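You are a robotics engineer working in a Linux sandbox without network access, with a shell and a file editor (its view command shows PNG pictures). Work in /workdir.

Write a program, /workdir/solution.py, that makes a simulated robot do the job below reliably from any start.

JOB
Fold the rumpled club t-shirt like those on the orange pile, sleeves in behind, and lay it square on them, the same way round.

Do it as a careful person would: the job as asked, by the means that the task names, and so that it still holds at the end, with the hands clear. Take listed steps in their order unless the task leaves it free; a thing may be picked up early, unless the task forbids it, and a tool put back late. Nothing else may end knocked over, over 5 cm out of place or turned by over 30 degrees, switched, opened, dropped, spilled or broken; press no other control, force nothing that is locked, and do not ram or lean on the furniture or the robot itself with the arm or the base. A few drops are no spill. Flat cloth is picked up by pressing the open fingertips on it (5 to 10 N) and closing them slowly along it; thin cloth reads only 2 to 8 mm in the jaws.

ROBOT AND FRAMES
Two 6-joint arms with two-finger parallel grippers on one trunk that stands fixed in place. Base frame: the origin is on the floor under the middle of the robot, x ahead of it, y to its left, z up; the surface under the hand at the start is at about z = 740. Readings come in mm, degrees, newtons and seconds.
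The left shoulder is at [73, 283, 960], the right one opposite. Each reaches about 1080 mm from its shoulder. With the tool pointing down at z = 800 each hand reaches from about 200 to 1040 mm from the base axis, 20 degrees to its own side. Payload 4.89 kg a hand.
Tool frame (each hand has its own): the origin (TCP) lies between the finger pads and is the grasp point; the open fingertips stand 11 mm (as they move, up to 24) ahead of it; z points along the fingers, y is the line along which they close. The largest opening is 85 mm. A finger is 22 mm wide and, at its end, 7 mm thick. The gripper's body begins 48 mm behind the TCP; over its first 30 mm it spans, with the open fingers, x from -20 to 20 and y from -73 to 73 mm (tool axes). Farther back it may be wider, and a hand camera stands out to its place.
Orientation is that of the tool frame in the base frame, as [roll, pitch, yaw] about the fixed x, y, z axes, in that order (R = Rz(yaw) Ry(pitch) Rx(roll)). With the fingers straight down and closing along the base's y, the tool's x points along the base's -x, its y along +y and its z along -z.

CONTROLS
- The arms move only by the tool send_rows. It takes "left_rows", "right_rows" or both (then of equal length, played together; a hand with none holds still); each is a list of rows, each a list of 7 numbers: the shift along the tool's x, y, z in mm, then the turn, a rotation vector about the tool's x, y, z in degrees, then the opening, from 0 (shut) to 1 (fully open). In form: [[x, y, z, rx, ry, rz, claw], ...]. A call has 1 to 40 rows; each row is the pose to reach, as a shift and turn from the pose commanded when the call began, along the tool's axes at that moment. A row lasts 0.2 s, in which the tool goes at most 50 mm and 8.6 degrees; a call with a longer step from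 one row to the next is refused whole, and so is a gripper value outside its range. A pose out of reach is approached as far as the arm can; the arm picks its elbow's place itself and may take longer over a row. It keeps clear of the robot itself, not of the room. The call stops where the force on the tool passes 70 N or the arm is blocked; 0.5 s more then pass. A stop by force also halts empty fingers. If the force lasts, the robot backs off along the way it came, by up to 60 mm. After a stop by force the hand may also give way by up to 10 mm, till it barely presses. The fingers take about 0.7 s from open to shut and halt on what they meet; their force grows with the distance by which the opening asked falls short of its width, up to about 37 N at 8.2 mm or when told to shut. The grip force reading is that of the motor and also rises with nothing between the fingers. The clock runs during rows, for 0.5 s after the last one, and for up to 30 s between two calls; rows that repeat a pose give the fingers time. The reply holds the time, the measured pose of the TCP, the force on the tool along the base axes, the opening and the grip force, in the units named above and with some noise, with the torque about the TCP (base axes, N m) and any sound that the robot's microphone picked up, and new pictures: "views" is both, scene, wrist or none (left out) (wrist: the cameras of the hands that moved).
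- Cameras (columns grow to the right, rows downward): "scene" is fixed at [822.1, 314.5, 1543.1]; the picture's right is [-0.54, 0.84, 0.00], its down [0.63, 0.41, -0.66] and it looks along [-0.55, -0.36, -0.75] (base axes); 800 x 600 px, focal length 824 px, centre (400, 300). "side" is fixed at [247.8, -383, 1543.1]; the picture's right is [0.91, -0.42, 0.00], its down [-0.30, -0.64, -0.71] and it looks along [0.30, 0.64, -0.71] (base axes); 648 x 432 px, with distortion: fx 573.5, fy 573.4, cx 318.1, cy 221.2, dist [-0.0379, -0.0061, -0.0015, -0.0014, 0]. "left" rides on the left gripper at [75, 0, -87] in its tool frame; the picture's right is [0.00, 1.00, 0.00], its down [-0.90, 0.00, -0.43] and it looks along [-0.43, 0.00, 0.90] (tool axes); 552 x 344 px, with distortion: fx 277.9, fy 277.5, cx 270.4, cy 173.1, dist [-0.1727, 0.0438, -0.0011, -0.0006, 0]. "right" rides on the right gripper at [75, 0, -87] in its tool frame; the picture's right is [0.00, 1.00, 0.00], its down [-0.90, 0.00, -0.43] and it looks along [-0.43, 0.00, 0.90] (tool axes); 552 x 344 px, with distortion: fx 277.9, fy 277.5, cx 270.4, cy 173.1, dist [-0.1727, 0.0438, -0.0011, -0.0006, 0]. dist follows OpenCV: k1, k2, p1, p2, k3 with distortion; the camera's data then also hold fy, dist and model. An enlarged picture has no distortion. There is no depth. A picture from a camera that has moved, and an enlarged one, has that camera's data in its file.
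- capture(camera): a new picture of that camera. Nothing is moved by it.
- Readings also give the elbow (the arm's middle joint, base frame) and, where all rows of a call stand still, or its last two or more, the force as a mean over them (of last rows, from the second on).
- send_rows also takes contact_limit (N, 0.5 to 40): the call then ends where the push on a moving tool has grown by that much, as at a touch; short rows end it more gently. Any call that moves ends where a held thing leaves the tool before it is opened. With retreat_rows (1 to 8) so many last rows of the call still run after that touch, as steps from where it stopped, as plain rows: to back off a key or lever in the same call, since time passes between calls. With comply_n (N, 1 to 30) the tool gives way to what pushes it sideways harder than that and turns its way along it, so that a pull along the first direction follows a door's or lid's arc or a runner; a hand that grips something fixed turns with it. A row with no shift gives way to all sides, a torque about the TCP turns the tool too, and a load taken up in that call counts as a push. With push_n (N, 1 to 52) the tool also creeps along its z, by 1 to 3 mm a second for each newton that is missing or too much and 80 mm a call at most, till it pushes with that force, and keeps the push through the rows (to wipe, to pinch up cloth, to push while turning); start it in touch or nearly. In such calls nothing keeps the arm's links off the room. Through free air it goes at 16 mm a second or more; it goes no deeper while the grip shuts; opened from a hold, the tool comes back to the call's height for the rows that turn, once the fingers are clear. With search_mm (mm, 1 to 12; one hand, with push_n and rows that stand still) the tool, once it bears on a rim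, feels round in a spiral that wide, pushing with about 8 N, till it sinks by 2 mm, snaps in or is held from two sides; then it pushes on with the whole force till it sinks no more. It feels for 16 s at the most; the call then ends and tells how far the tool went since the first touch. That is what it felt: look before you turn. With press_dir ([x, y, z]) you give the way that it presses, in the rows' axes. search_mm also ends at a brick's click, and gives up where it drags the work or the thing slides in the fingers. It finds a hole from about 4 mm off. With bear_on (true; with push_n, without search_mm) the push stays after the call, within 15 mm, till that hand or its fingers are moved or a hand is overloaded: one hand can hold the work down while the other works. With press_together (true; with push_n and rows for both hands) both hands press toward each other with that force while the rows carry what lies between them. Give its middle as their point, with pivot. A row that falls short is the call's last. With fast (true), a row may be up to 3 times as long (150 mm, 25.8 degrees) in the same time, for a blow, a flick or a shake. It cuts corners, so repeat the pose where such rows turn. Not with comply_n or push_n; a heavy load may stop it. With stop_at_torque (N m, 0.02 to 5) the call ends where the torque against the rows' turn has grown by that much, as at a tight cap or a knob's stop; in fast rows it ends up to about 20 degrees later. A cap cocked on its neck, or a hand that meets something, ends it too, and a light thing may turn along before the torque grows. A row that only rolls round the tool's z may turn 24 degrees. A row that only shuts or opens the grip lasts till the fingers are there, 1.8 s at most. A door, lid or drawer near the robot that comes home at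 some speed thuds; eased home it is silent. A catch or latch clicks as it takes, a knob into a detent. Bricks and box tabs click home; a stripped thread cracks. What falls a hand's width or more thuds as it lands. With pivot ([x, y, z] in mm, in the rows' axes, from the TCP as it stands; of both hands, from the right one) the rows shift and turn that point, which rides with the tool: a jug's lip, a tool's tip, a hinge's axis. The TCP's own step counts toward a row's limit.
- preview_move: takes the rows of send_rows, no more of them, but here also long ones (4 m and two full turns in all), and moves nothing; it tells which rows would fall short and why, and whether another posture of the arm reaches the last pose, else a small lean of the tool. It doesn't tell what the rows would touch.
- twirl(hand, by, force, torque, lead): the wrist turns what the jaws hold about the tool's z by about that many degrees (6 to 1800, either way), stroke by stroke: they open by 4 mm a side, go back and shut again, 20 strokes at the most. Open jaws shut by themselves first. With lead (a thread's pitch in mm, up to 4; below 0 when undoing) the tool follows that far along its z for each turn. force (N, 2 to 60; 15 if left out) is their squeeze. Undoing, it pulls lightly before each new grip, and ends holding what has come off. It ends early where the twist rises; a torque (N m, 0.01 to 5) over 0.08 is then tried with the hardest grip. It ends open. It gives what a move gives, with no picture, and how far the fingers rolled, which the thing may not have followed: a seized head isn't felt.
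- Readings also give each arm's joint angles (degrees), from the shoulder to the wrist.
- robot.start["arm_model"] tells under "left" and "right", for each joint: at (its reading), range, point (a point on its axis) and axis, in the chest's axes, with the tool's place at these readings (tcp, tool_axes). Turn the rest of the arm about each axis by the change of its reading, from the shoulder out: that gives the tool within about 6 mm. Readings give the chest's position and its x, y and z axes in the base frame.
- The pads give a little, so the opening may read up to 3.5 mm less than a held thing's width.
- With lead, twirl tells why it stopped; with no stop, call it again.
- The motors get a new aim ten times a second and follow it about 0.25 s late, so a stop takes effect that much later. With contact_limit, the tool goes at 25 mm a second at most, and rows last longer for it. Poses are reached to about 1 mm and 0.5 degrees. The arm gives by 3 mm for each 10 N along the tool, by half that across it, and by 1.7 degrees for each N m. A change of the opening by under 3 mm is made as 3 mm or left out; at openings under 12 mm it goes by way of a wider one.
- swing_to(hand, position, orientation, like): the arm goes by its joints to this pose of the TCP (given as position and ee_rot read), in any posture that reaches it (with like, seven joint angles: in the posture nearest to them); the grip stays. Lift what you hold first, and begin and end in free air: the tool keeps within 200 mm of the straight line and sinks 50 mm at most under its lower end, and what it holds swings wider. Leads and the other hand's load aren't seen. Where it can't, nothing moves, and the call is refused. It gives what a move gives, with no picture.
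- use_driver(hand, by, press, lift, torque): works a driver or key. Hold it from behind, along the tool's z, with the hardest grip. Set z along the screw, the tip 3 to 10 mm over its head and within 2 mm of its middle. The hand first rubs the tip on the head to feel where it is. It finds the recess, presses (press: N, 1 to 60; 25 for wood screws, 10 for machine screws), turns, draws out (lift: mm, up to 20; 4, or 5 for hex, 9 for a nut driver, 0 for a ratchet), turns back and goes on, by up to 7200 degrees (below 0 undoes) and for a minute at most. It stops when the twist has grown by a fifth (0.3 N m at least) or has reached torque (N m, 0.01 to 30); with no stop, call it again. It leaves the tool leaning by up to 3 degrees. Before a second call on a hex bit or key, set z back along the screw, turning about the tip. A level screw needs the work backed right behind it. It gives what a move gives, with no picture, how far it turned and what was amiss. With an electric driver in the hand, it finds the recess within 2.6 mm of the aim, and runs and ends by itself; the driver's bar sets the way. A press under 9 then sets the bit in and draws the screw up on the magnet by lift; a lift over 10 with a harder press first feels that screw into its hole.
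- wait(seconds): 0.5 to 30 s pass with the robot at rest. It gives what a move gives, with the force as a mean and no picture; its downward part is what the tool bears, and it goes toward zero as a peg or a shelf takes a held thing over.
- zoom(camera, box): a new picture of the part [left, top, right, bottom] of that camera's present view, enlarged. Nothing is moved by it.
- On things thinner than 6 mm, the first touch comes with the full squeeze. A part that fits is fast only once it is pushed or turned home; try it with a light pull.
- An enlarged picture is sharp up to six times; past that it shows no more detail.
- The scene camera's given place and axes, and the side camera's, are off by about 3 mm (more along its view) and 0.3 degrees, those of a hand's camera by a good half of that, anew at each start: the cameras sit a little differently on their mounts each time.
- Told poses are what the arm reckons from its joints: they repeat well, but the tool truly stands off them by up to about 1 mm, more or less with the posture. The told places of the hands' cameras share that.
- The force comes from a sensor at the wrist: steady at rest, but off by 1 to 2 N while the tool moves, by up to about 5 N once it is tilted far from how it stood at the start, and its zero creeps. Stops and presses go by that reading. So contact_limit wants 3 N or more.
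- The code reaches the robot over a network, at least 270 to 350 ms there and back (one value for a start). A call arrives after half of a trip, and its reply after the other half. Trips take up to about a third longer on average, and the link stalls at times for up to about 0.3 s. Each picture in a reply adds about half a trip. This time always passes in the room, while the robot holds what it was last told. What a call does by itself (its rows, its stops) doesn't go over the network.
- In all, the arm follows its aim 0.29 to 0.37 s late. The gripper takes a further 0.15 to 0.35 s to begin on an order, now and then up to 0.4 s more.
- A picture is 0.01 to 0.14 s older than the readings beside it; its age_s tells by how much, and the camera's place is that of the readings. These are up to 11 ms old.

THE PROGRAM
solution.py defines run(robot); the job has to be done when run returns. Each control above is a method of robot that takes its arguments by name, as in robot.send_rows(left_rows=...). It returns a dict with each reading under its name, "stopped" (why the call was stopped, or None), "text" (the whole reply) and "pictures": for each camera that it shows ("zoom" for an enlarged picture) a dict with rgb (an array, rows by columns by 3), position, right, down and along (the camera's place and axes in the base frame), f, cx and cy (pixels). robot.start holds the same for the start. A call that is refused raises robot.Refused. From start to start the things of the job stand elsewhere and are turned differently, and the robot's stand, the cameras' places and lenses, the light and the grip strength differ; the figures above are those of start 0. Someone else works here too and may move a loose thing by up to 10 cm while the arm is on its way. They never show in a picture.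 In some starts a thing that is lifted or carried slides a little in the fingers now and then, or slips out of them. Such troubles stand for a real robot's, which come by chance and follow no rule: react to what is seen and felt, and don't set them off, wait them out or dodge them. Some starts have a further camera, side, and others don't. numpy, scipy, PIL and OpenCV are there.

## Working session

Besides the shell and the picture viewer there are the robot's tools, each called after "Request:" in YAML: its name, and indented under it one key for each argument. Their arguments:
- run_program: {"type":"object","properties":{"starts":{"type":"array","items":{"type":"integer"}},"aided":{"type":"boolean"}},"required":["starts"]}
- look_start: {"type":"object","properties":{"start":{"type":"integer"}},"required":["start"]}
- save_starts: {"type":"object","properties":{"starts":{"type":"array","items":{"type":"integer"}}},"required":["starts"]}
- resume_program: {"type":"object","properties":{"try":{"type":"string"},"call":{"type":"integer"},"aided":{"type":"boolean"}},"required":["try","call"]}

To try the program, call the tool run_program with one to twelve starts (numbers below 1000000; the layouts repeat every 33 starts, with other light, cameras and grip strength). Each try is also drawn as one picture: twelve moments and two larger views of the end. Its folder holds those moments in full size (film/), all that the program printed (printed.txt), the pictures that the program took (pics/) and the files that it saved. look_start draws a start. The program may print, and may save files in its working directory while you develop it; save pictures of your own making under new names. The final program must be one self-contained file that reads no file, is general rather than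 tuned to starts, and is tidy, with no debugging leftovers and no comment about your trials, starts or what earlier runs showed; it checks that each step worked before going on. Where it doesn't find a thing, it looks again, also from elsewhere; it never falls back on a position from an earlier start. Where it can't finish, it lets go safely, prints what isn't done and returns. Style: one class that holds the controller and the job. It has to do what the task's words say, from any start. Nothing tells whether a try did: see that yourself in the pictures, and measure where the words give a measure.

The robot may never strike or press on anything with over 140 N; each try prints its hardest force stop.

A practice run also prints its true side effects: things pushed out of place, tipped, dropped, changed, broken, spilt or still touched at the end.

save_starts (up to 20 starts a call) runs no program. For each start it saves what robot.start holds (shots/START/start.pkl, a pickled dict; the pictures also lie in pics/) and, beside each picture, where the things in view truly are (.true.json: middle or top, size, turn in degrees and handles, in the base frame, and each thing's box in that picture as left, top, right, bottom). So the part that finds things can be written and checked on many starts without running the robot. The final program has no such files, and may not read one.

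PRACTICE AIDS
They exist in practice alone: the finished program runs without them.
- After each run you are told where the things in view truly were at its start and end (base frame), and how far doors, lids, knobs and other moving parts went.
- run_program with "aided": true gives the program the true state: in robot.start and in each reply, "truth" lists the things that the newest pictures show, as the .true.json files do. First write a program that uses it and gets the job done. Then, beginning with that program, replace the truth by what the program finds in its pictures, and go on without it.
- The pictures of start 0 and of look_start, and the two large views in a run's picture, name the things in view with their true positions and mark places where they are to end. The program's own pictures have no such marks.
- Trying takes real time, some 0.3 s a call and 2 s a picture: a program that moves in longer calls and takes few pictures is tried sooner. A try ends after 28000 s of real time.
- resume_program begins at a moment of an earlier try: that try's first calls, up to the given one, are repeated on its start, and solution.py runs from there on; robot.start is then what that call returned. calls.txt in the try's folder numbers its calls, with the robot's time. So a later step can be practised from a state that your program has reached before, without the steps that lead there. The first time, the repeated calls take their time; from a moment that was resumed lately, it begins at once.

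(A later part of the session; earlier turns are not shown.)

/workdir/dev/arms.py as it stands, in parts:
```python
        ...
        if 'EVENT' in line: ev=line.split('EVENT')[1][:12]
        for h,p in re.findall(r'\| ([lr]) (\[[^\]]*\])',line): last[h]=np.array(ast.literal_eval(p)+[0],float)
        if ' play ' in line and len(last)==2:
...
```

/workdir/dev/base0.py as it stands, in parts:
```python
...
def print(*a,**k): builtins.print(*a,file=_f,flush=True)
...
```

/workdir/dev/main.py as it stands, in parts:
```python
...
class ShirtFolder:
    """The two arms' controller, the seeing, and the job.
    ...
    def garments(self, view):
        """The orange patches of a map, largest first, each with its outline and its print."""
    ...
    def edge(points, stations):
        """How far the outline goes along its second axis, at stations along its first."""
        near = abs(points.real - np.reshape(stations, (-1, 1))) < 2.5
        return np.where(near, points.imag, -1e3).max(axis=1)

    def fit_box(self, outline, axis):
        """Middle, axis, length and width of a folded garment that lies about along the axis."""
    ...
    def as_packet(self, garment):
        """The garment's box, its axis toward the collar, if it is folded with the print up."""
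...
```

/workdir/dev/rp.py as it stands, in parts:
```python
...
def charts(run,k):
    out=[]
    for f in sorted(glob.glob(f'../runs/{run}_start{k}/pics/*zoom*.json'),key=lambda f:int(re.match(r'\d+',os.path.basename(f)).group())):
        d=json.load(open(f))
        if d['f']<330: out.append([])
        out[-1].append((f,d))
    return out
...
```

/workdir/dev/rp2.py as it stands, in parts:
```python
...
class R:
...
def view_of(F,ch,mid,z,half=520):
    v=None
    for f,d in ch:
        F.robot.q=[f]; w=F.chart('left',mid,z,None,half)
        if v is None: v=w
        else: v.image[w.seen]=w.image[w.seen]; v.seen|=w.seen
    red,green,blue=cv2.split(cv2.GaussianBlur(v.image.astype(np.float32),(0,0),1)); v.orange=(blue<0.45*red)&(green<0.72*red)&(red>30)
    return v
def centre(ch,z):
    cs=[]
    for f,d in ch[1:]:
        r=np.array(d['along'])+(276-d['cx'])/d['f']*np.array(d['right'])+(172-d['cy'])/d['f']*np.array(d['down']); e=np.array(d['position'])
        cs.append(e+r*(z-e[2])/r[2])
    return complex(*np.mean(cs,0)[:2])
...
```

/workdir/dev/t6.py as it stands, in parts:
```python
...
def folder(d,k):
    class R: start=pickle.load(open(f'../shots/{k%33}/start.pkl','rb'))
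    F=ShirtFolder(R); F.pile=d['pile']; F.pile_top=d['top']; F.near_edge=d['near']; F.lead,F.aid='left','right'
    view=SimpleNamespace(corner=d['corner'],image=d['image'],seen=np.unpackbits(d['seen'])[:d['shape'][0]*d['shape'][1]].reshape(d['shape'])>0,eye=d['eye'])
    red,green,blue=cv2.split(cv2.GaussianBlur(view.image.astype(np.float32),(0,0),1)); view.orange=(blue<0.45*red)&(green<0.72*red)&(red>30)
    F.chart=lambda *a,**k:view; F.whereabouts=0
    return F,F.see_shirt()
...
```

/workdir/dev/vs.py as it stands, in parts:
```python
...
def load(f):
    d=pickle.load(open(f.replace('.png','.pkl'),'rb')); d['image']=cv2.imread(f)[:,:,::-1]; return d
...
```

View /workdir/pics/a.png

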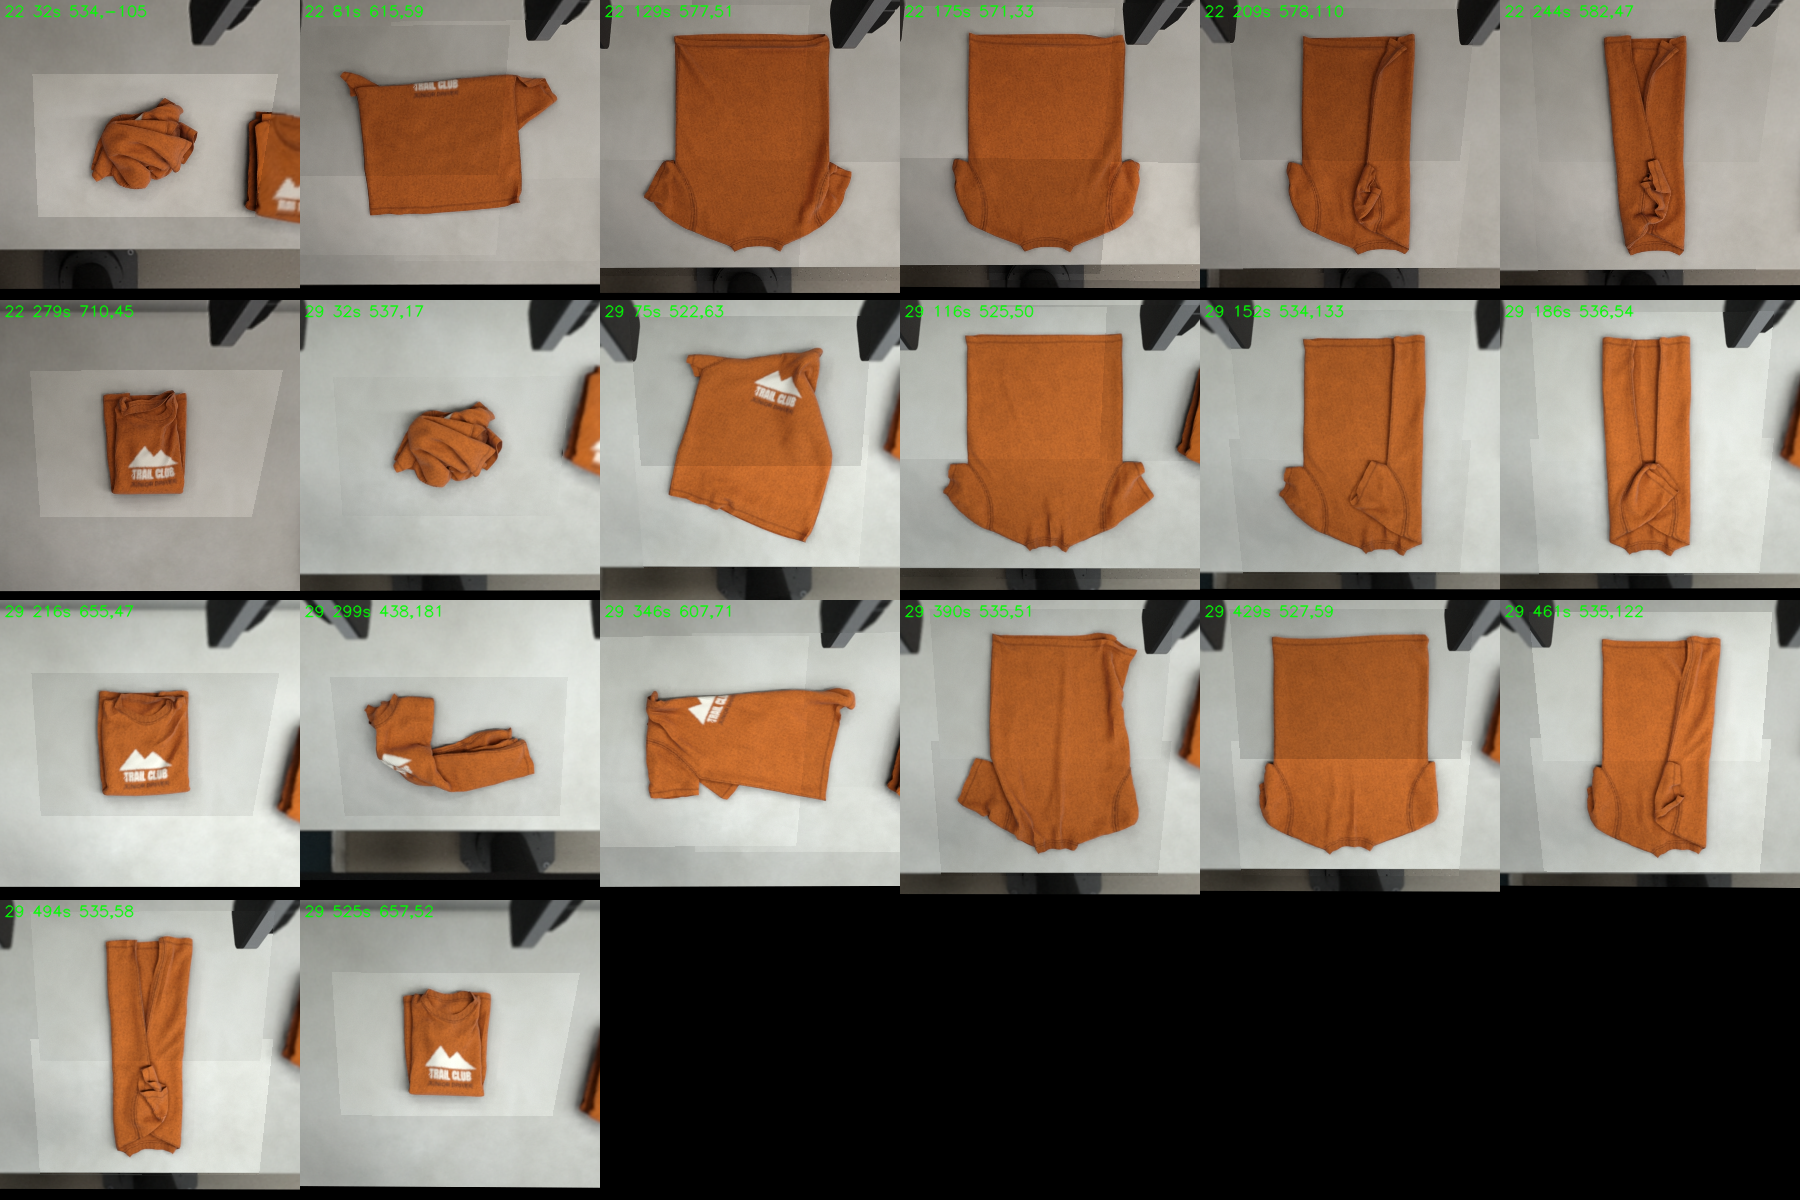

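```bash
cd /workdir/dev; cat t11.py; echo -----; cat t13.py; echo ----; cat t12.py; ls ../runs | sed 's/_start.*//' | sort | uniq -c; head -30 ../runs/020_start22/calls.txt; grep -n -A14 "EVENT fold_flap" ../runs/019_start*/log.txt | head -50
```

```text
import sys,re
from t6 import *
for run in sys.argv[1].split(','):
  for lf in sorted(glob.glob(f'../runs/{run}_start*/log.txt')):
    k=int(lf.split('start')[1].split('/')[0]); n=None; nf=0
    lines=open(lf).read().split('\n')
    for i,l in enumerate(lines):
        if 'LOOK' in l: n=int(re.search(r'LOOK (\d+)',l).group(1))
        if 'EVENT fold_flap' in l: nf+=1
        if 'EVENT fold_in_half' in l:
          try:
            d=load(lf.replace('log.txt',f'v{n:02d}_shirt.png')); F,g=folder(d,k); fr=d['frame']
            s=F.fit_box(g.outline,fr.axis); lo=(g.outline-s.middle)/s.axis
            mid=lambda lo,st:(F.edge(lo,st)-F.edge(lo.conj(),st))/2
            half=lambda lo,st:(F.edge(lo,st)+F.edge(lo.conj(),st))/2
            c=lo.real.max()
            tr=lambda d:[t for t in d['truth'] if not t['name'].startswith('folded')][0]
            key='neck'
            col=(complex(*tr(d)[key][:2])-s.middle)/s.axis
            d2=load(lf.replace('log.txt',f'v{n+1:02d}_shirt.png')); F2,g2=folder(d2,k); lo2=(g2.outline-s.middle)/s.axis
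            col2=(complex(*tr(d2)[key][:2])-s.middle)/s.axis
            ps=[[eval(p) for p in re.findall(r'\| [lr] (\[[^\]]*\])',x)] for x in lines[i+1:i+12] if re.search(r'play 18 ',x)][0]
            hm=((complex(*ps[0][:2])+complex(*ps[1][:2]))/2-s.middle)/s.axis
            h0=lo2.real.min()
            print(run,k,k%33,nf,'shoulder half',half(lo,c-np.array([90,70,50.])).round(),'mid',(-mid(lo,c-np.array([70.,50]))).round(),'hem',(-mid(lo,[lo.real.min()+30])).round(),'collar',round(-col.imag),'| pull',round(h0-lo.real.min()),'hands',round(-hm.imag),'hem',(-mid(lo2,[h0+30,h0+200])).round(),'collar',round(-col2.imag),'leanR',ps[1][4:6])
          except Exception as e: print(run,k,'err',e)
          nf=0
-----
import sys,re
from t6 import *
for run in sys.argv[1].split(','):
  for lf in sorted(glob.glob(f'../runs/{run}_start*/log.txt')):
    k=int(lf.split('start')[1].split('/')[0]); n=None
    for i,l in enumerate(open(lf)):
        if 'LOOK' in l: n=int(re.search(r'LOOK (\d+)',l).group(1))
        if 'EVENT fold_in_half' in l:
          try:
            d=load(lf.replace('log.txt',f'v{n+1:02d}_shirt.png')); F,g=folder(d,k); b=F.as_packet(g)
            print(run,k,round(b.print_area/F.pile.print_area,2),round(b.length),round(b.width-F.pile.width),np.round((b.logo-b.middle)/b.axis),np.round((F.pile.logo-F.pile.middle)/F.pile.axis))
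          except Exception as e: print(run,k,'err',e)
----
import sys,re,pickle,glob,numpy as np
for run in sys.argv[1].split(','):
  for lf in sorted(glob.glob(f'../runs/{run}_start*/log.txt')):
    k=int(lf.split('start')[1].split('/')[0]); n=None
    for l in open(lf):
        if 'LOOK' in l: n=int(re.search(r'LOOK (\d+)',l).group(1))
        if 'EVENT square' in l:
            d=pickle.load(open(lf.replace('log.txt',f'v{n+3:02d}_end.pkl'),'rb'))
            d0=pickle.load(open(lf.replace('log.txt',f'v03_pile.pkl'),'rb'))
            t=[t for t in d['truth'] if not t['name'].startswith('folded')][0]
            p=max((t for t in d0['truth'] if t['name'].startswith('folded')),key=lambda t:t['centre'][2])
            ax=np.exp(1j*np.radians(p['yaw']+90)); c=complex(*p['centre'][:2])
            f=lambda q:(complex(*q[:2])-c)/ax
            s=lambda z:f'{z.real:4.0f},{z.imag:4.0f}'
            print(run,k,l.split()[-1],'centre',s(f(t['centre'])),'| corners',' '.join(s(f(q)) for q in t['corners']),'| neck',s(f(t['neck'])),t['neck'][2],'top',t['top_z'],'| hem',' '.join(s(f(q)) for q in t['own_corners'][:2]))
      1 002
      4 003
      1 004
      1 005
      1 006
      1 007
     12 008
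     12 009
      6 010
     12 011
      1 012
      2 013
     12 014
     12 015
      1 016
     12 018
     12 019
     12 020
1 1.9 s send_rows
2 2.2 s preview_move
3 4.8 s send_rows
4 5.2 s zoom
5 5.8 s zoom
6 6.6 s preview_move
7 9.1 s send_rows
8 9.5 s zoom
9 10.1 s zoom
10 10.6 s zoom
11 11.2 s zoom
12 11.7 s zoom
13 12.2 s preview_move
14 14.0 s send_rows
15 14.4 s zoom
16 15.0 s zoom
17 15.5 s zoom
18 16.0 s zoom
19 16.5 s zoom
20 17.1 s zoom
21 17.6 s zoom
22 18.2 s zoom
23 18.7 s zoom
24 19.3 s zoom
25 19.8 s preview_move
26 22.9 s send_rows
27 23.3 s zoom
28 23.9 s preview_move
29 25.8 s send_rows
30 26.1 s zoom
../runs/019_start133/log.txt:42:[104 113] EVENT fold_flap
../runs/019_start133/log.txt-43-[107 123]   play 11   | l [772, -121, 869, 3, -2, -1] w36.0 g0 F[0, -1, 0] | r [431, -208, 870, 3, 0, -3] w35.6 g0 F[-1, 0, 0]
../runs/019_start133/log.txt-44-[109 125]   play 2   | l [775, -120, 795, 3, -1, -2] w36.0 g0 F[0, 0, 0] | r [432, -208, 795, 3, 0, -3] w35.6 g0 F[-1, 0, 0]
../runs/019_start133/log.txt-45-[110 128]   play 3 {'contact_limit': 14}  | l [774, -122, 740, 3, 0, -3] w36.0 g0 F[0, -1, 2] | r [430, -208, 740, 3, 0, -3] w35.6 g0 F[-1, 1, 4]
../runs/019_start133/log.txt-46-[111 131]   play 8 {'push_n': 6}  | l [773, -104, 742, 3, 0, -3] w2.8 g8 F[-1, -3, 6] | r [430, -190, 742, 3, 0, -3] w2.8 g15 F[0, -2, 6]
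../runs/019_start133/log.txt-47-[112 133]   play 2   | l [773, -104, 742, 3, 0, -3] w2.4 g38 F[-1, 0, 3]
../runs/019_start133/log.txt-48-[114 137]   play 14   | l [766, 6, 748, 3, -1, 30] w2.0 g38 F[-1, -1, 2] | r [414, 103, 748, 3, -1, 30] w2.8 g14 F[1, -2, 2]
../runs/019_start133/log.txt-49-[115 139]   play 4   | l [766, 7, 751, 3, -1, 30] w26.0 g0 F[0, -2, 3] | r [414, 102, 750, 3, -1, 30] w26.0 g0 F[0, -1, 2]
../runs/019_start133/log.txt-50-[117 142]   play 6   | l [765, 42, 869, 3, 0, 0] w26.0 g0 F[-1, -1, 0] | r [413, 137, 870, 3, 0, 0] w26.0 g0 F[0, 0, 0]
../runs/019_start133/log.txt-51-[119 146]   play 13   | l [567, 84, 1266, 0, 12, 0] w85.2 g0 F[0, 1, 0] | r [504, -376, 1130, 0, 14, 0] w85.2 g0 F[-1, 0, 0]
../runs/019_start133/log.txt-52-[124 146] pile True (473.4-376.9j) 1.0 229 203 5267 778.5 [([477.0, -376.0, 771.0], -89.0), ([486.0, -372.0, 750.0], -91.0)]
../runs/019_start133/log.txt-53-[128 146] LOOK 7 (127213, True, None) [{'name': 'orange t-shirt', 'centre': [538.0, 81.0, 746.0], 'top_z': 764.0, 'own_corners': [[792.0, 229.0, 742.0], [786.0, 24.0, 749.0], [408.0, 104.0, 764.0], [430.0, 274.0, 749.0]], 'lies_open': 0.7, 'neck': [319.0, 40.0, 742.0]}]
../runs/019_start133/log.txt-54-[128 146]   body None packet None edge 100
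../runs/019_start133/log.txt:55:[128 146] EVENT fold_flap
../runs/019_start133/log.txt-56-[131 155]   play 16   | l [754, 224, 869, 3, 0, 3] w36.0 g0 F[0, 0, 1] | r [430, 278, 868, 3, 0, 3] w36.0 g0 F[0, 0, -1]
../runs/019_start133/log.txt-57-[133 157]   play 2   | l [755, 224, 795, 3, 0, 3] w36.0 g0 F[-1, 0, 1] | r [431, 279, 794, 3, 0, 3] w36.0 g0 F[0, 0, 0]
../runs/019_start133/log.txt-58-[134 160]   play 3 {'contact_limit': 14}  | l [755, 224, 740, 3, 0, 3] w36.0 g0 F[0, 0, 2] | r [430, 279, 740, 3, 0, 3] w36.0 g1 F[0, 0, 2]
../runs/019_start133/log.txt-59-[135 163]   play 8 {'push_n': 6}  | l [757, 207, 742, 3, -1, 3] w2.4 g10 F[-1, 2, 6] | r [431, 262, 742, 3, 0, 3] w2.8 g9 F[0, 3, 6]
../runs/019_start133/log.txt-60-[136 165]   play 2   | l [757, 207, 742, 3, -1, 3] w2.4 g38 F[-1, 0, 3] | r [431, 262, 742, 3, 0, 3] w2.4 g38 F[0, 0, 2]
../runs/019_start133/log.txt-61-[138 170]   play 14   | l [762, 94, 748, 3, 2, -30] w2.4 g38 F[0, 0, 0] | r [445, -31, 748, 3, 1, -30] w2.4 g38 F[-1, 1, 1]
../runs/019_start133/log.txt-62-[139 172]   play 4   | l [762, 95, 752, 3, 2, -30] w26.0 g0 F[0, 0, 0] | r [445, -31, 751, 3, 1, -30] w26.4 g0 F[-1, 2, 1]
../runs/019_start133/log.txt-63-[141 174]   play 6   | l [763, 60, 870, 3, 0, 0] w26.4 g0 F[0, -1, 0] | r [447, -65, 869, 3, 0, 0] w26.4 g0 F[0, 0, -1]
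../runs/019_start133/log.txt-64-[143 178]   play 10   | l [582, 128, 1265, 0, 13, 0] w85.2 g0 F[0, -1, 0] | r [503, -377, 1131, 0, 14, 0] w85.2 g0 F[0, 0, -1]
../runs/019_start133/log.txt-65-[148 178] pile True (473.3-376.6j) 1.0 230 203 5534 778.5 [([477.0, -376.0, 771.0], -89.0), ([486.0, -372.0, 750.0], -91.0)]
../runs/019_start133/log.txt-66-[152 178] LOOK 8 (85222, True, None) [{'name': 'orange t-shirt', 'centre': [541.0, 44.0, 748.0], 'top_z': 770.0, 'own_corners': [[792.0, 87.0, 752.0], [786.0, 24.0, 749.0], [410.0, 78.0, 761.0], [447.0, -34.0, 753.0]], 'lies_open': 0.47, 'neck': [320.0, 37.0, 742.0]}]
../runs/019_start133/log.txt-67-[152 178]   body None packet None edge 103
../runs/019_start133/log.txt-68-[152 178] EVENT fold_in_half
../runs/019_start133/log.txt-69-[154 186]   play 13   | l [334, 106, 869, -87, -3, 0] w50.0 g0 F[-1, 0, 0] | r [334, -48, 868, 94, -3, 0] w50.0 g0 F[0, 0, -1]
--
../runs/019_start134/log.txt:42:[104 116] EVENT fold_flap
../runs/019_start134/log.txt-43-[105 116]    preview left hand would fall short: row 27, 28 (row 27: the arm would meet the other arm; short by 6.0 mm and 1.0 degrees; another posture of the arm reaches the last pose) right hand would fall short: row 20, 21, 22, 23, 24, 25, 26, 27 (row 20: the arm would meet the
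../runs/019_start134/log.txt-44-[106 116]    preview left hand would fall short: row 27 (row 27: the arm would meet the other arm; short by 3.0 mm and 0.0 degrees; another posture of the arm reaches the last pose) right hand would fall short: row 20, 21, 22, 23, 24, 25, 26, 27 (row 20: the arm would meet the oth
../runs/019_start134/log.txt-45-[107 116]    preview right hand would fall short: row 24 (row 24: the arm would meet the other arm; short by 45.0 mm and 1.0 degrees; another posture of the arm reaches the last pose)
../runs/019_start134/log.txt-46-[108 116]    preview left hand would fall short: row 26 (row 26: the arm would meet the other arm; short by 17.0 mm and 1.0 degrees; another posture of the arm reaches the last pose) right hand would fall short: row 22, 23, 24, 25, 26 (row 22: the arm would meet the other arm; sho
../runs/019_start134/log.txt-47-[110 128]   play 11   | l [862, 52, 868, 0, 0, -3] w36.1 g0 F[0, 0, -1] | r [440, -421, 1050, 0, 0, 0] w85.1 g0 F[0, 0, 0]
../runs/019_start134/log.txt-48-[112 130]   play 2   | l [865, 53, 796, 1, 0, -3] w36.1 g0 F[0, 0, 0] | r [440, -420, 1050, 0, 0, 0] w85.1 g0 F[-1, 0, 1]
../runs/019_start134/log.txt-49-[113 133]   play 3 {'contact_limit': 14}  | l [865, 54, 740, 1, 0, -3] w36.1 g1 F[0, 0, 2]
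../runs/019_start134/log.txt-50-[114 136]   play 8 {'push_n': 6}  | l [864, 71, 742, 0, 0, -3] w2.9 g4 F[0, -2, 6]
../runs/019_start134/log.txt-51-[115 138]   play 2   | l [864, 71, 743, 0, 0, -3] w2.4 g43 F[0, 0, 0]
../runs/019_start134/log.txt-52-[117 142]   play 9   | l [863, 179, 747, 0, 0, 30] w2.0 g43 F[-2, 0, 1]
../runs/019_start134/log.txt-53-[118 143]   play 4   | l [863, 179, 750, 0, 0, 30] w26.0 g0 F[-1, 0, 2]
../runs/019_start134/log.txt-54-[120 146]   play 6   | l [863, 213, 869, 1, 0, 0] w26.0 g0 F[0, 0, 0]
../runs/019_start134/log.txt-55-[122 150]   play 10   | l [643, 261, 1264, 0, 10, 0] w85.1 g0 F[0, 0, 0] | r [710, -154, 1131, 0, 14, 0] w85.1 g0 F[0, 0, 0]
../runs/019_start134/log.txt-56-[127 150] pile True (681.3-156j) 5.1 231 205 5448 773.2 [([682.0, -155.0, 771.0], -85.0), ([694.0, -147.0, 750.0], -87.0)]
--
../runs/019_start134/log.txt:59:[133 150] EVENT fold_flap
../runs/019_start134/log.txt-60-[135 160]   play 11   | l [546, 3, 870, 0, 0, -3] w36.1 g0 F[0, 0, -1] | r [439, -420, 1051, 0, 0, 0] w85.1 g0 F[0, 1, 0]
../runs/019_start134/log.txt-61-[137 161]   play 2   | l [548, 1, 794, 0, 0, -3] w36.1 g0 F[0, 0, 0] | r [440, -420, 1050, 0, 0, 0] w85.1 g0 F[0, 0, 0]
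../runs/019_start134/log.txt-62-[138 164]   play 3 {'contact_limit': 14}  | l [548, 2, 740, 1, 0, -3] w36.1 g0 F[0, 0, 1]
../runs/019_start134/log.txt-63-[139 168]   play 8 {'push_n': 6}  | l [548, 19, 742, 1, 0, -3] w3.3 g12 F[0, -2, 4]
```

```bash
cd /workdir/dev; cat t6.py | head -40; cat > t14.py <<'EOF'
import sys,re
from t6 import *
rows=[]
for run in sys.argv[1].split(','):
  for lf in sorted(glob.glob(f'../runs/{run}_start*/log.txt')):
    k=int(lf.split('start')[1].split('/')[0]); n=None; nf=0
    lines=open(lf).read().split('\n')
    for i,l in enumerate(lines):
        if 'LOOK' in l: n=int(re.search(r'LOOK (\d+)',l).group(1))
        if 'EVENT' in l and 'fold_flap' not in l: nf=0
        if 'EVENT fold_flap' in l:
          nf+=1
          try:
            d=load(lf.replace('log.txt',f'v{n:02d}_shirt.png')); F,g=folder(d,k)
            d2=load(lf.replace('log.txt',f'v{n+1:02d}_shirt.png')); F2,g2=folder(d2,k); fr=d2['frame']
            seg=[]
            for x in lines[i+1:]:
                if 'LOOK' in x or 'EVENT' in x: break
                if ' play ' in x: seg.append(x)
            j=[a for a,x in enumerate(seg) if 'push_n' in x][0]
            P=lambda x:{h:(complex(*eval(p)[:2])-fr.origin)/fr.axis for h,p in re.findall(r'\| ([lr]) (\[[^\]]*\])',x)}
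            W=lambda x:{h:float(w) for h,w in re.findall(r'\| ([lr]) \[[^\]]*\] w([\d.]+)',x)}
            a=P(seg[j]); r=[x for x in seg[j+1:] if int(re.search(r'play (\d+)',x).group(1))>4][0]; b=P(r); w=W(r)
            side=np.sign(list(a.values())[0].imag)
            lo=(g.outline-fr.origin)/fr.axis; lo2=(g2.outline-fr.origin)/fr.axis
            if side<0: lo,lo2=lo.conj(),lo2.conj()
            st=np.array([50,150,250,330,380,410.])
            e2=F.edge(lo2,st)
            hs=sorted(a,key=lambda h:a[h].real)
            s=f'{run} {k:3d} L{k%33:2d} n{nf} {"".join(hs):2s} side{int(side):2d} '
            rec=dict(run=run,k=k,nf=nf,hands=len(hs),side=side,e2=e2,e1=F.edge(lo,st),span=lo.imag.max())
            for h in hs:
                tag='hem' if a[h].real<200 else 'slv'
                out=F.edge(lo,a[h].real)[0]; geo=side*(a[h].imag+b[h].imag)/2
                s+=f'| {tag} st{a[h].real:4.0f} out{out:4.0f} grip{side*a[h].imag:4.0f} geo{geo:4.0f} w{w[h]:.1f} '
                rec[tag]=(a[h].real,out,side*a[h].imag,geo,w[h])
            print(s,'=>',e2.round().astype(int)); rows.append(rec)
          except Exception as e: print(run,k,'err',e)
pickle.dump(rows,open('flaps.pkl','wb'))
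EOF
python3 t14.py 014,015,018,019 2>&1 | grep -v err | awk '{print}' | grep "hem.*slv" | head -90
```

```text
import sys,re
from vs import *
from main import *
def folder(d,k):
    class R: start=pickle.load(open(f'../shots/{k%33}/start.pkl','rb'))
    F=ShirtFolder(R); F.pile=d['pile']; F.pile_top=d['top']; F.near_edge=d['near']; F.lead,F.aid='left','right'
    view=SimpleNamespace(corner=d['corner'],image=d['image'],seen=np.unpackbits(d['seen'])[:d['shape'][0]*d['shape'][1]].reshape(d['shape'])>0,eye=d['eye'])
    red,green,blue=cv2.split(cv2.GaussianBlur(view.image.astype(np.float32),(0,0),1)); view.orange=(blue<0.45*red)&(green<0.72*red)&(red>30)
    F.chart=lambda *a,**k:view; F.whereabouts=0
    return F,F.see_shirt()
if __name__=='__main__':
  ims=[];lab=[]
  for run in sys.argv[1].split(','):
    for lf in sorted(glob.glob(f'../runs/{run}_start*/log.txt')):
        k=int(lf.split('start')[1].split('/')[0]); held=[]; n=None; first=True
        for l in open(lf):
            if 'LOOK' in l: n=int(re.search(r'LOOK (\d+)',l).group(1))
            if re.search(r'play 4 ',l) and re.search(r' w(3\d|2\d)\.',l):
                h=[complex(*eval(p)[:2]) for p in re.findall(r'\| [lr] (\[[^\]]*\])',l) if eval(p)[2]<800]
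                held=h or held
            if 'EVENT toss' in l:
                if first != (sys.argv[2]=='first'): first=False; continue
                d=load(lf.replace('log.txt',f'v{n:02d}_shirt.png')); F,sh=folder(d,k); F.last_held=held; first=False
                tips=list(F.tips(sh)); ch=[g for g in F.toss_choices(tips) if F.stances(g)]
                c=sh.middle; H=int(sys.argv[3]); im=crop(d,c,H); px=lambda p:(int(H+c.imag-p.imag),int(H+c.real-p.real))
                for t in tips: cv2.circle(im,px(t.tip),7,(255,0,0) if t.held_before else (0,255,0),2); cv2.putText(im,str(int(t.merit)),px(t.tip),0,H/400,(255,255,255),2)
                for g,col in zip(ch[:2][::-1],((0,0,255),(0,255,255))):
                    p=[px(t.tip) for t in g.values()]; cv2.line(im,p[0],p[-1],col,3 if len(p)==2 else 20)
                ims.append(cv2.resize(im,(240,240),interpolation=cv2.INTER_AREA)); lab.append(f'{run} {k} {n}')
  save('../pics/a.png',montage(ims,8,lab))
014  10 L10 n1 lr side 1 | hem st  28 out 173 grip 154 geo 102 w2.4 | slv st 364 out 257 grip 230 geo  80 w2.9  => [88 86 84 82 83 81]
014  10 L10 n1 lr side-1 | hem st  28 out 173 grip 154 geo 101 w2.4 | slv st 382 out 229 grip 225 geo  80 w4.1  => [65 59 56 50 46 44]
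014  12 L12 n1 lr side 1 | hem st  29 out 174 grip 155 geo 101 w2.3 | slv st 375 out 257 grip 231 geo  79 w2.9  => [92 85 82 81 81 80]
014  12 L12 n2 lr side-1 | hem st  27 out 174 grip 154 geo 101 w2.0 | slv st 374 out 245 grip 226 geo  78 w2.3  => [95 91 90 83 80 82]
014  15 L15 n1 lr side 1 | hem st  28 out 171 grip 152 geo 101 w2.5 | slv st 363 out 255 grip 180 geo  79 w2.8  => [97 88 82 82 80 77]
014  16 L16 n1 lr side 1 | hem st  27 out 171 grip 152 geo 101 w2.7 | slv st 344 out 166 grip 147 geo  79 w2.3  => [94 94 89 82 81 80]
014  16 L16 n2 lr side-1 | hem st  27 out 165 grip 146 geo 101 w2.1 | slv st 370 out 186 grip 167 geo  79 w3.6  => [100 100  97  96  91  88]
014  18 L18 n1 lr side 1 | hem st  28 out 172 grip 153 geo  99 w2.4 | slv st 370 out 247 grip 227 geo  78 w2.4  => [80 79 74 73 73 72]
014  19 L19 n1 lr side 1 | hem st  28 out 160 grip 141 geo 100 w2.4 | slv st 389 out 199 grip 181 geo  78 w2.9  => [92 97 94 90 87 87]
014  19 L19 n2 lr side-1 | hem st  28 out 162 grip 143 geo 101 w2.4 | slv st 345 out 213 grip 192 geo  78 w2.4  => [94 86 79 75 75 77]
014   2 L 2 n1 lr side 1 | hem st  27 out 172 grip 154 geo 101 w2.4 | slv st 360 out 208 grip 188 geo  79 w2.4  => [93 95 92 89 86 84]
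014   2 L 2 n2 lr side-1 | hem st  28 out 173 grip 154 geo 100 w2.4 | slv st 367 out 186 grip 171 geo  79 w3.6  => [90 81 70 73 72 70]
014   4 L 4 n1 lr side 1 | hem st  54 out 173 grip 153 geo 100 w2.8 | slv st 369 out 254 grip 235 geo  79 w2.4  => [88 85 81 78 79 78]
014   4 L 4 n2 lr side-1 | hem st  27 out 164 grip 145 geo 100 w2.0 | slv st 345 out 220 grip 201 geo  79 w2.4  => [104 102  99  92  86  84]
014   5 L 5 n1 lr side 1 | hem st  27 out 172 grip 152 geo 102 w2.3 | slv st 345 out 249 grip 230 geo  79 w2.0  => [99 96 92 89 87 86]
014   5 L 5 n2 lr side-1 | hem st  28 out 172 grip 154 geo 101 w2.3 | slv st 354 out 225 grip 205 geo  79 w2.0  => [98 97 94 88 88 84]
014   6 L 6 n1 lr side 1 | hem st  27 out 175 grip 155 geo 101 w2.2 | slv st 370 out 248 grip 228 geo  79 w1.4  => [95 91 89 87 87 87]
014   6 L 6 n2 lr side-1 | hem st  28 out 174 grip 155 geo 101 w2.5 | slv st 359 out 207 grip 188 geo  79 w2.2  => [99 98 94 89 86 83]
014   9 L 9 n1 lr side 1 | hem st  27 out 171 grip 152 geo 100 w2.4 | slv st 365 out 211 grip 192 geo  78 w2.4  => [100  98  96  90  86  85]
014   9 L 9 n2 lr side-1 | hem st  29 out 171 grip 153 geo 101 w3.2 | slv st 369 out 239 grip 219 geo  78 w2.4  => [91 91 89 84 82 81]
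015  35 L 2 n1 lr side 1 | hem st  27 out 162 grip 144 geo 100 w2.4 | slv st 349 out 146 grip 127 geo  78 w2.4  => [ 93  95  93 111  93  79]
015  37 L 4 n1 lr side 1 | hem st  28 out 164 grip 145 geo 101 w3.2 | slv st 355 out 221 grip 201 geo  79 w1.9  => [103 103 101  97  94  93]
015  37 L 4 n2 lr side-1 | hem st  27 out 167 grip 148 geo 101 w2.6 | slv st 369 out 211 grip 191 geo  79 w2.9  => [90 91 90 88 85 81]
015  40 L 7 n1 lr side 1 | hem st  28 out 167 grip 149 geo 101 w2.4 | slv st 354 out 239 grip 212 geo  79 w2.4  => [97 97 93 90 87 86]
015  40 L 7 n2 lr side-1 | hem st  27 out 167 grip 147 geo 100 w2.4 | slv st 370 out 188 grip 169 geo  79 w2.8  => [100  97  95  90  87  81]
015  40 L 7 n1 lr side 1 | hem st  28 out 154 grip 135 geo 101 w2.4 | slv st 364 out 190 grip 171 geo  79 w3.2  => [93 86 79 76 75 74]
015  45 L12 n1 lr side 1 | hem st  28 out 168 grip 148 geo 100 w2.4 | slv st 344 out 202 grip 182 geo  79 w2.0  => [103 111 109 101  97  92]
015  45 L12 n2 lr side-1 | hem st  28 out 171 grip 151 geo 100 w2.4 | slv st 365 out 254 grip 235 geo  79 w2.4  => [86 84 84 75 77 77]
015  45 L12 n1 lr side 1 | hem st  29 out 178 grip 159 geo 101 w2.4 | slv st 369 out 195 grip 176 geo  79 w1.5  => [94 91 86 83 83 82]
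015  45 L12 n2 lr side-1 | hem st  28 out 177 grip 158 geo 101 w2.4 | slv st 370 out 183 grip 164 geo  78 w3.6  => [97 95 88 82 81 78]
015  46 L13 n1 lr side 1 | hem st  28 out 171 grip 153 geo 102 w2.4 | slv st 355 out 246 grip 227 geo  79 w2.4  => [91 88 84 81 81 80]
015  46 L13 n2 lr side-1 | hem st  27 out 171 grip 152 geo 102 w2.4 | slv st 361 out 209 grip 190 geo  80 w2.4  => [98 93 89 83 80 79]
015  46 L13 n1 lr side 1 | hem st  27 out 165 grip 146 geo 101 w2.1 | slv st 361 out 264 grip 244 geo  79 w3.5  => [93 83 77 73 72 71]
015  46 L13 n2 lr side-1 | hem st  28 out 164 grip 145 geo 102 w2.8 | slv st 370 out 212 grip 193 geo  79 w2.4  => [99 99 95 93 90 91]
015  47 L14 n1 lr side 1 | hem st  28 out 170 grip 150 geo 101 w2.5 | slv st 369 out 252 grip 233 geo  78 w2.5  => [93 91 84 81 80 81]
015  47 L14 n2 lr side-1 | hem st  27 out 172 grip 153 geo 100 w2.9 | slv st 371 out 240 grip 223 geo  79 w2.5  => [89 88 86 82 77 76]
015  49 L16 n1 lr side 1 | hem st  28 out 172 grip 153 geo 101 w2.4 | slv st 365 out 207 grip 188 geo  79 w2.4  => [90 91 89 87 86 84]
015  49 L16 n2 lr side-1 | hem st  26 out 171 grip 152 geo 101 w2.4 | slv st 369 out 249 grip 229 geo  79 w2.4  => [89 88 83 78 79 77]
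015  50 L17 n1 lr side 1 | hem st  28 out 173 grip 155 geo 101 w2.3 | slv st 370 out 197 grip 178 geo  79 w2.7  => [86 88 88 87 88 87]
015  50 L17 n2 lr side-1 | hem st  27 out 171 grip 151 geo 101 w2.3 | slv st 360 out 232 grip 213 geo  80 w2.3  => [96 93 87 82 82 81]
015  52 L19 n1 lr side 1 | hem st  28 out 168 grip 149 geo 101 w2.4 | slv st 369 out 256 grip 237 geo  79 w2.0  => [89 87 82 80 81 82]
015  52 L19 n2 lr side-1 | hem st  27 out 168 grip 149 geo 101 w2.0 | slv st 370 out 235 grip 216 geo  78 w2.4  => [102  98  92  84  81  81]
018 109 L10 n1 lr side 1 | hem st  28 out 175 grip 157 geo 101 w2.3 | slv st 355 out 248 grip 228 geo  79 w2.3  => [95 92 92 87 86 84]
018  66 L 0 n1 lr side 1 | hem st  27 out 174 grip 155 geo 101 w2.4 | slv st 365 out 251 grip 192 geo  79 w2.4  => [92 87 83 82 82 81]
018  66 L 0 n2 lr side-1 | hem st  27 out 174 grip 155 geo 101 w2.4 | slv st 375 out 255 grip 237 geo  80 w2.4  => [95 90 88 83 79 78]
018  68 L 2 n1 lr side 1 | hem st  28 out 173 grip 154 geo 101 w2.0 | slv st 344 out 206 grip 187 geo  72 w2.3  => [96 92 87 83 82 79]
018  68 L 2 n1 lr side 1 | hem st  28 out 173 grip 154 geo 101 w2.3 | slv st 364 out 210 grip 191 geo  73 w2.6  => [87 83 80 78 78 75]
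018  69 L 3 n1 lr side 1 | hem st  29 out 173 grip 155 geo 101 w2.3 | slv st 361 out 250 grip 230 geo  78 w2.3  => [97 94 91 87 87 86]
018  69 L 3 n2 lr side-1 | hem st  27 out 174 grip 155 geo 101 w2.3 | slv st 369 out 256 grip 238 geo  79 w2.7  => [89 86 84 81 81 80]
018  74 L 8 n1 lr side 1 | hem st  28 out 169 grip 151 geo 101 w2.4 | slv st 345 out 238 grip 219 geo  78 w2.4  => [99 97 94 90 88 86]
018  74 L 8 n2 lr side-1 | hem st  28 out 171 grip 151 geo 101 w2.4 | slv st 370 out 252 grip 233 geo  78 w2.4  => [89 84 81 78 76 76]
018  76 L10 n1 lr side 1 | hem st  27 out 172 grip 153 geo 101 w2.4 | slv st 355 out 249 grip 228 geo  78 w3.7  => [99 95 91 88 85 84]
018  77 L11 n1 lr side 1 | hem st  28 out 164 grip 144 geo 101 w2.4 | slv st 344 out 220 grip 200 geo  75 w1.5  => [109 107  99  89  87  84]
018  77 L11 n2 lr side-1 | hem st  28 out 164 grip 145 geo 101 w2.4 | slv st 365 out 258 grip 239 geo  79 w2.4  => [91 88 86 85 82 82]
019 133 L 1 n1 lr side 1 | hem st  28 out 175 grip 156 geo 100 w2.0 | slv st 375 out 251 grip 223 geo  76 w2.8  => [86 86 83 79 77 76]
019 133 L 1 n2 lr side-1 | hem st  27 out 175 grip 156 geo  99 w2.4 | slv st 350 out 247 grip 228 geo  81 w2.4  => [95 95 92 89 87 86]
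019 136 L 4 n1 lr side 1 | hem st  28 out 170 grip 151 geo 101 w2.3 | slv st 369 out 250 grip 230 geo  77 w1.5  => [96 94 89 84 82 82]
019 136 L 4 n2 lr side-1 | hem st  28 out 171 grip 151 geo 100 w2.3 | slv st 360 out 251 grip 231 geo  82 w2.3  => [94 93 92 88 85 83]
019 139 L 7 n1 lr side 1 | hem st  28 out 172 grip 154 geo 101 w2.3 | slv st 376 out 196 grip 176 geo  69 w3.1  => [88 86 77 75 73 71]
019 139 L 7 n2 lr side-1 | hem st  29 out 170 grip 150 geo 101 w2.3 | slv st 370 out 250 grip 232 geo  83 w2.7  => [97 90 86 83 81 79]
019 142 L10 n1 lr side 1 | hem st  28 out 171 grip 152 geo 100 w2.4 | slv st 344 out 223 grip 203 geo  73 w2.4  => [90 90 86 81 78 75]
019 144 L12 n1 lr side 1 | hem st  28 out 170 grip 152 geo 100 w2.4 | slv st 365 out 187 grip 168 geo  67 w2.0  => [96 97 94 90 88 86]
019 144 L12 n2 lr side-1 | hem st  38 out 170 grip 153 geo 101 w2.4 | slv st 360 out 207 grip 188 geo  76 w2.4  => [96 91 91 88 86 83]
019 146 L14 n1 lr side 1 | hem st  29 out 167 grip 148 geo 101 w2.0 | slv st 370 out 251 grip 231 geo  77 w1.7  => [97 92 84 80 79 78]
019 146 L14 n2 lr side-1 | hem st  27 out 171 grip 152 geo 100 w2.4 | slv st 344 out 232 grip 212 geo  79 w2.7  => [92 90 87 82 79 80]
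019 148 L16 n1 lr side 1 | hem st  28 out 171 grip 152 geo  99 w2.5 | slv st 374 out 216 grip 197 geo  71 w1.6  => [95 97 95 93 92 91]
019 148 L16 n2 lr side-1 | hem st  27 out 173 grip 155 geo 100 w2.5 | slv st 350 out 215 grip 196 geo  77 w2.5  => [97 95 90 85 81 78]
019 149 L17 n1 lr side 1 | hem st  28 out 171 grip 151 geo 100 w2.0 | slv st 359 out 238 grip 220 geo  76 w2.0  => [98 96 89 85 82 82]
019 149 L17 n2 lr side-1 | hem st  28 out 173 grip 154 geo 100 w2.4 | slv st 351 out 236 grip 217 geo  80 w3.2  => [92 94 91 88 86 85]
019 180 L15 n1 lr side 1 | hem st  28 out 171 grip 153 geo  99 w2.3 | slv st 344 out 206 grip 155 geo  69 w5.3  => [88 74 64 59 61 60]
```

```bash
cd /workdir/dev; cat > t15.py <<'EOF'
import sys,re
from rp2 import *
# strip / packet / stacked widths from the pictures of any run
def prof(F,g,box,st):
    lo=(g.outline-box.middle)/box.axis
    return F.edge(lo,st),F.edge(lo.conj(),st),lo
for run in sys.argv[1].split(','):
  for dd in sorted(glob.glob(f'../runs/{run}_start*')):
    k=int(dd.split('start')[1]); F=ShirtFolder(R(k%33)); chs=charts(run,k); out=[]; pile=None; last=None
    for i,c in enumerate(chs):
        if len(c)<2: continue
        eye=np.array(c[0][1]['position']); high=eye[2]>1330
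        same=i>0 and np.linalg.norm(np.array(chs[i-1][0][1]['position'])-eye)<2 and len(chs[i-1])>1
        if not high and not same: continue
        z=746 if high else 778 if pile is None else 790
        m=centre(c,z); v=view_of(F,c,m,z,340); gs=F.garments(v)
        if not gs: continue
        g=min(gs,key=lambda g:abs(g.middle-m))
        if not high:
            b=F.as_packet(g)
            if pile is None: pile=b; continue
            if last=='P':
                l,r,lo=prof(F,g,pile,np.array([-80,0,60,90.]))
                out.append(f'END w{(l+r).round().astype(int).tolist()} box{np.ptp(lo.real):.0f}x{np.ptp(lo.imag):.0f} so{b.sticks_out if b else -1:.0f}\n        '); last=None
            continue
        rect=cv2.minAreaRect(np.c_[g.outline.real,g.outline.imag].astype(np.float32)); a,b_=sorted(rect[1])
        if g.logo is None and b_>450 and a<235:
            box=F.fit_box(g.outline,-1+0j); l,r,lo=prof(F,g,box,np.array([-200,0,90,140,170.]))
            s=f'strip{(l+r).round().astype(int).tolist()}'
            if last=='S': out[-1]=s
            else: out.append(s)
            last='S'
        elif last in('S','P') and g.logo is not None and F.as_packet(g):
            box=F.as_packet(g); l,r,lo=prof(F,g,box,np.array([-80,0,60,90.]))
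            out.append(f'pk{(l+r).round().astype(int).tolist()} {box.width:.0f}x{box.length:.0f}'); last='P'
        elif last: out.append('\n        '); last=None
    print(run,f'{k:3d}',' '.join(out).rstrip(),flush=True)
EOF
(python3 t15.py 020 > o1.txt 2>&1 &) ; timeout 550 python3 t15.py 019,018 > o2.txt 2>&1; cat o1.txt o2.txt
```

```text
020  20 strip[184, 171, 167, 164, 161] pk[175, 187, 190, 189] 187x234 END w[184, 202, 204, 201] box244x209 so4
020  21 strip[184, 191, 174, 169, 166] pk[196, 195, 190, 189] 195x235 END w[197, 206, 210, 204] box237x211 so3
020  22 strip[182, 156, 150, 147, 142] pk[165, 178, 184, 186] 178x228 END w[183, 197, 197, 185] box244x199 so10
020  23 strip[193, 179, 172, 170, 169] pk[186, 191, 196, 196] 191x239 END w[187, 199, 213, 215] box244x216 so8
020  24 strip[72, 95, 146, 144, 84] 
         strip[70, 158, 100, 109, 107] 
         strip[-2000, 335, 335, -2000, -2000] 
         strip[178, 173, 155, 156, 153] pk[184, 194, 189, 184] 190x240 END w[183, 207, 210, 200] box245x214 so5
020  25 strip[193, 175, 173, 172, 169] pk[186, 197, 196, 194] 196x230 pk[187, 196, 197, 195] 196x225 pk[188, 196, 197, 195] 196x224 pk[186, 196, 197, 195] 196x225 
         strip[183, 155, 145, 142, 140] pk[166, 184, 189, 176] 184x238 pk[165, 186, 192, 162] 186x231 pk[164, 186, 192, 161] 187x230 pk[162, 186, 192, 174] 186x230 
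         strip[187, 178, 172, 170, 166] pk[189, 192, 190, 191] 191x239 pk[189, 194, 194, 195] 194x234 pk[187, 195, 195, 195] 194x234 pk[187, 196, 195, 194] 194x233 
         strip[182, 154, 148, 145, 145] pk[165, 180, 190, 191] 180x220 pk[163, 181, 192, 194] 181x217 pk[162, 182, 193, 194] 182x216 pk[162, 182, 193, 194] 183x215
020  26 strip[185, 156, 150, 143, 146] pk[166, 182, 194, 196] 183x226 pk[164, 184, 196, 198] 185x218 pk[162, 184, 196, 199] 185x217 pk[161, 184, 197, 199] 185x218 
         strip[183, 160, 150, 148, 145] pk[169, 179, 187, 187] 179x242 pk[166, 180, 190, 188] 180x233 pk[165, 180, 189, 189] 180x233 pk[166, 180, 190, 189] 180x232 
         strip[180, 162, 150, 159, 154] pk[172, 178, 181, 181] 178x238 pk[171, 180, 185, 182] 180x231 pk[170, 179, 184, 180] 179x231 pk[172, 180, 184, 179] 180x231 
         strip[190, 178, 175, 171, 166] pk[189, 196, 196, 192] 195x239 pk[185, 197, 196, 194] 196x230 pk[187, 197, 196, 193] 196x228 pk[186, 197, 196, 193] 196x230
020  27 strip[203, 202, 188, 179, 172] pk[210, 214, 207, 203] 212x241 END w[205, 226, 231, 228] box250x234 so6
         strip[184, 180, 173, 172, 169] pk[187, 191, 190, 190] 190x235 END w[189, 204, 209, 198] box240x211 so4
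020  28 strip[202, 191, 184, 179, 174] pk[199, 203, 203, 203] 203x232 END w[197, 211, 218, 220] box241x221 so5
020  29 strip[196, 188, 183, 183, 180] pk[197, 201, 201, 200] 200x231 END w[194, 221, 243, 251] box244x251 so15
         strip[190, 161, 155, 155, 153] pk[171, 184, 191, 194] 184x234 END w[184, 197, 201, 194] box236x201 so3
020  30 strip[198, 194, 185, 179, 170] pk[197, 201, 201, 201] 201x233 
         strip[192, 189, 181, 181, 177] pk[198, 200, 198, 195] 199x233
020  31 strip[185, 169, 165, 161, 158] pk[178, 190, 191, 191] 190x233 END w[181, 195, 199, 198] box245x202 so6
019 133 strip[182, 177, 173, 172, 168] pk[185, 190, 188, 189] 189x240 END w[187, 203, 207, 212] box245x212 so5
019 134 strip[196, 197, 182, 172, 166] pk[209, 207, 204, 197] 206x238 END w[213, 220, 229, 213] box251x230 so6
019 136 strip[191, 185, 178, 178, 175] pk[192, 198, 197, 195] 197x239 END w[187, 211, 213, 208] box244x217 so4
019 139 strip[186, 168, 160, 158, 152] pk[177, 183, 186, 188] 183x230 END w[183, 197, 204, 203] box240x210 so6
019 142 strip[192, 191, 178, 170, 163] pk[200, 202, 196, 193] 201x228 END w[199, 210, 214, 215] box245x216 so4
019 144 strip[191, 188, 184, 179, 175] pk[199, 201, 202, 199] 200x233 END w[195, 210, 214, 211] box241x216 so4
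019 146 strip[190, 176, 170, 167, 164] pk[182, 195, 193, 195] 194x238 END w[187, 204, 207, 209] box249x211 so4
019 147 strip[136, 162, 156, 146, 134] 
         strip[37, 130, 147, 195, 223] 
         strip[184, 180, 172, 167, 160] pk[206, 225, 209, 184] 217x239 END w[205, 231, 238, 238] box242x242 so7
019 148 strip[193, 187, 184, 180, 177] pk[192, 198, 197, 197] 198x236 END w[193, 211, 215, 200] box242x215 so4
019 149 strip[192, 185, 180, 177, 175] pk[190, 196, 193, 192] 195x237 END w[193, 207, 212, 212] box240x215 so7
019 150 strip[200, 202, 183, 174, 164] pk[222, 224, 210, 199] 222x237
019 180 strip[63, 147, 124, 92, 67] 
         strip[199, 169, 175, 153, 147] pk[190, 202, 205, 205] 202x236 pk[185, 204, 208, 209] 204x227 pk[184, 204, 208, 208] 204x222 END w[183, 208, 211, 205] box259x213 so11
018 101 strip[191, 184, 165, 156, 149]
018 109 strip[196, 189, 182, 178, 172] pk[202, 205, 201, 199] 203x238 END w[195, 210, 215, 216] box242x218 so7
018 114 strip[73, 137, 138, 150, 138]
018 117 strip[195, 203, 190, 177, 170] pk[212, 209, 203, 198] 209x236 END w[208, 210, 207, 201] box236x212 so4
018  66 strip[189, 175, 168, 170, 163] pk[182, 191, 194, 194] 191x242 END w[184, 201, 211, 213] box242x215 so7
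018  68 strip[201, 189, 177, 169, 164] pk[201, 212, 213, 210] 211x238 END w[203, 220, 231, 223] box242x231 so6
         strip[183, 183, 172, 168, 160] pk[188, 192, 191, 187] 192x229 END w[190, 199, 203, 198] box243x204 so3
018  69 strip[185, 176, 171, 170, 169] pk[184, 188, 190, 191] 188x236 END w[185, 206, 218, 220] box238x223 so10
018  74 strip[188, 179, 173, 167, 163] pk[186, 193, 192, 190] 192x231 END w[191, 202, 204, 199] box249x208 so7
018  76 strip[201, 193, 182, 175, 171] pk[203, 208, 205, 204] 207x235 END w[199, 211, 210, 208] box239x212 so6
018  77 strip[199, 188, 178, 174, 167] pk[198, 204, 204, 201] 202x236 END w[196, 215, 221, 224] box244x224 so10
018  81 
018  84 strip[196, 184, 177, 168, 158] pk[200, 208, 204, 202] 205x238 END w[205, 219, 225, 223] box245x226 so13
```

```bash
cd /workdir/dev; python3 rp.py 020 22,29,31,24,20,23 3 560 end 170; python3 t12.py 019 
```

```text
019 133 True centre   -9,   3 | corners -116,  87 -107, -89  106,-107  112, 103 | neck  105,  14 790.0 top 815.0 | hem  117,  39  113, -38
019 134 True centre   -9,   4 | corners -106, 105 -108, -96  111,-114  133,  98 | neck   94,  24 789.0 top 815.0 | hem  137,  35  115, -62
019 136 True centre   -3,   7 | corners -108,  96 -105, -87  112,-103  125, 105 | neck  105,  27 793.0 top 818.0 | hem  133,  44  130, -48
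019 139 True centre   -1,   3 | corners -110,  77 -103, -88  111, -98  115, 104 | neck  111,  19 790.0 top 815.0 | hem  127,  45  122, -30
019 142 True centre    0,  -3 | corners  -98,-102  121,-108  124,  99 -105,  89 | neck  116,  13 787.0 top 815.0 | hem  129,  41  106, -51
019 144 True centre   -5,   6 | corners -108,  93 -101, -95  120, -99  119, 111 | neck  114,  16 788.0 top 818.0 | hem  111,  56  118, -45
019 146 True centre   -3,   5 | corners -107, -86  116,-104  128,  99 -109,  90 | neck  112,   9 794.0 top 822.0 | hem  134,  44  125, -45
019 147 False centre  -10,  10 | corners -111, 103 -109, -84  103,-112  125, 112 | neck  111,  38 797.0 top 823.0 | hem  120,  82   89, -85
019 148 True centre   -7,   2 | corners -114, -94  114,-101  126,  88 -114,  96 | neck  110,  16 798.0 top 826.0 | hem  121,  37   94, -45
019 149 True centre   -1,   2 | corners -110, -94  114,-102  127,  99 -110,  94 | neck  115,   6 791.0 top 821.0 | hem  118,  23  100, -54
019 180 False centre    2,   1 | corners  -99,  75  -94, -93  117, -83  109, 112 | neck  121,  17 781.0 top 827.0 | hem  114,  61  110, -23
```

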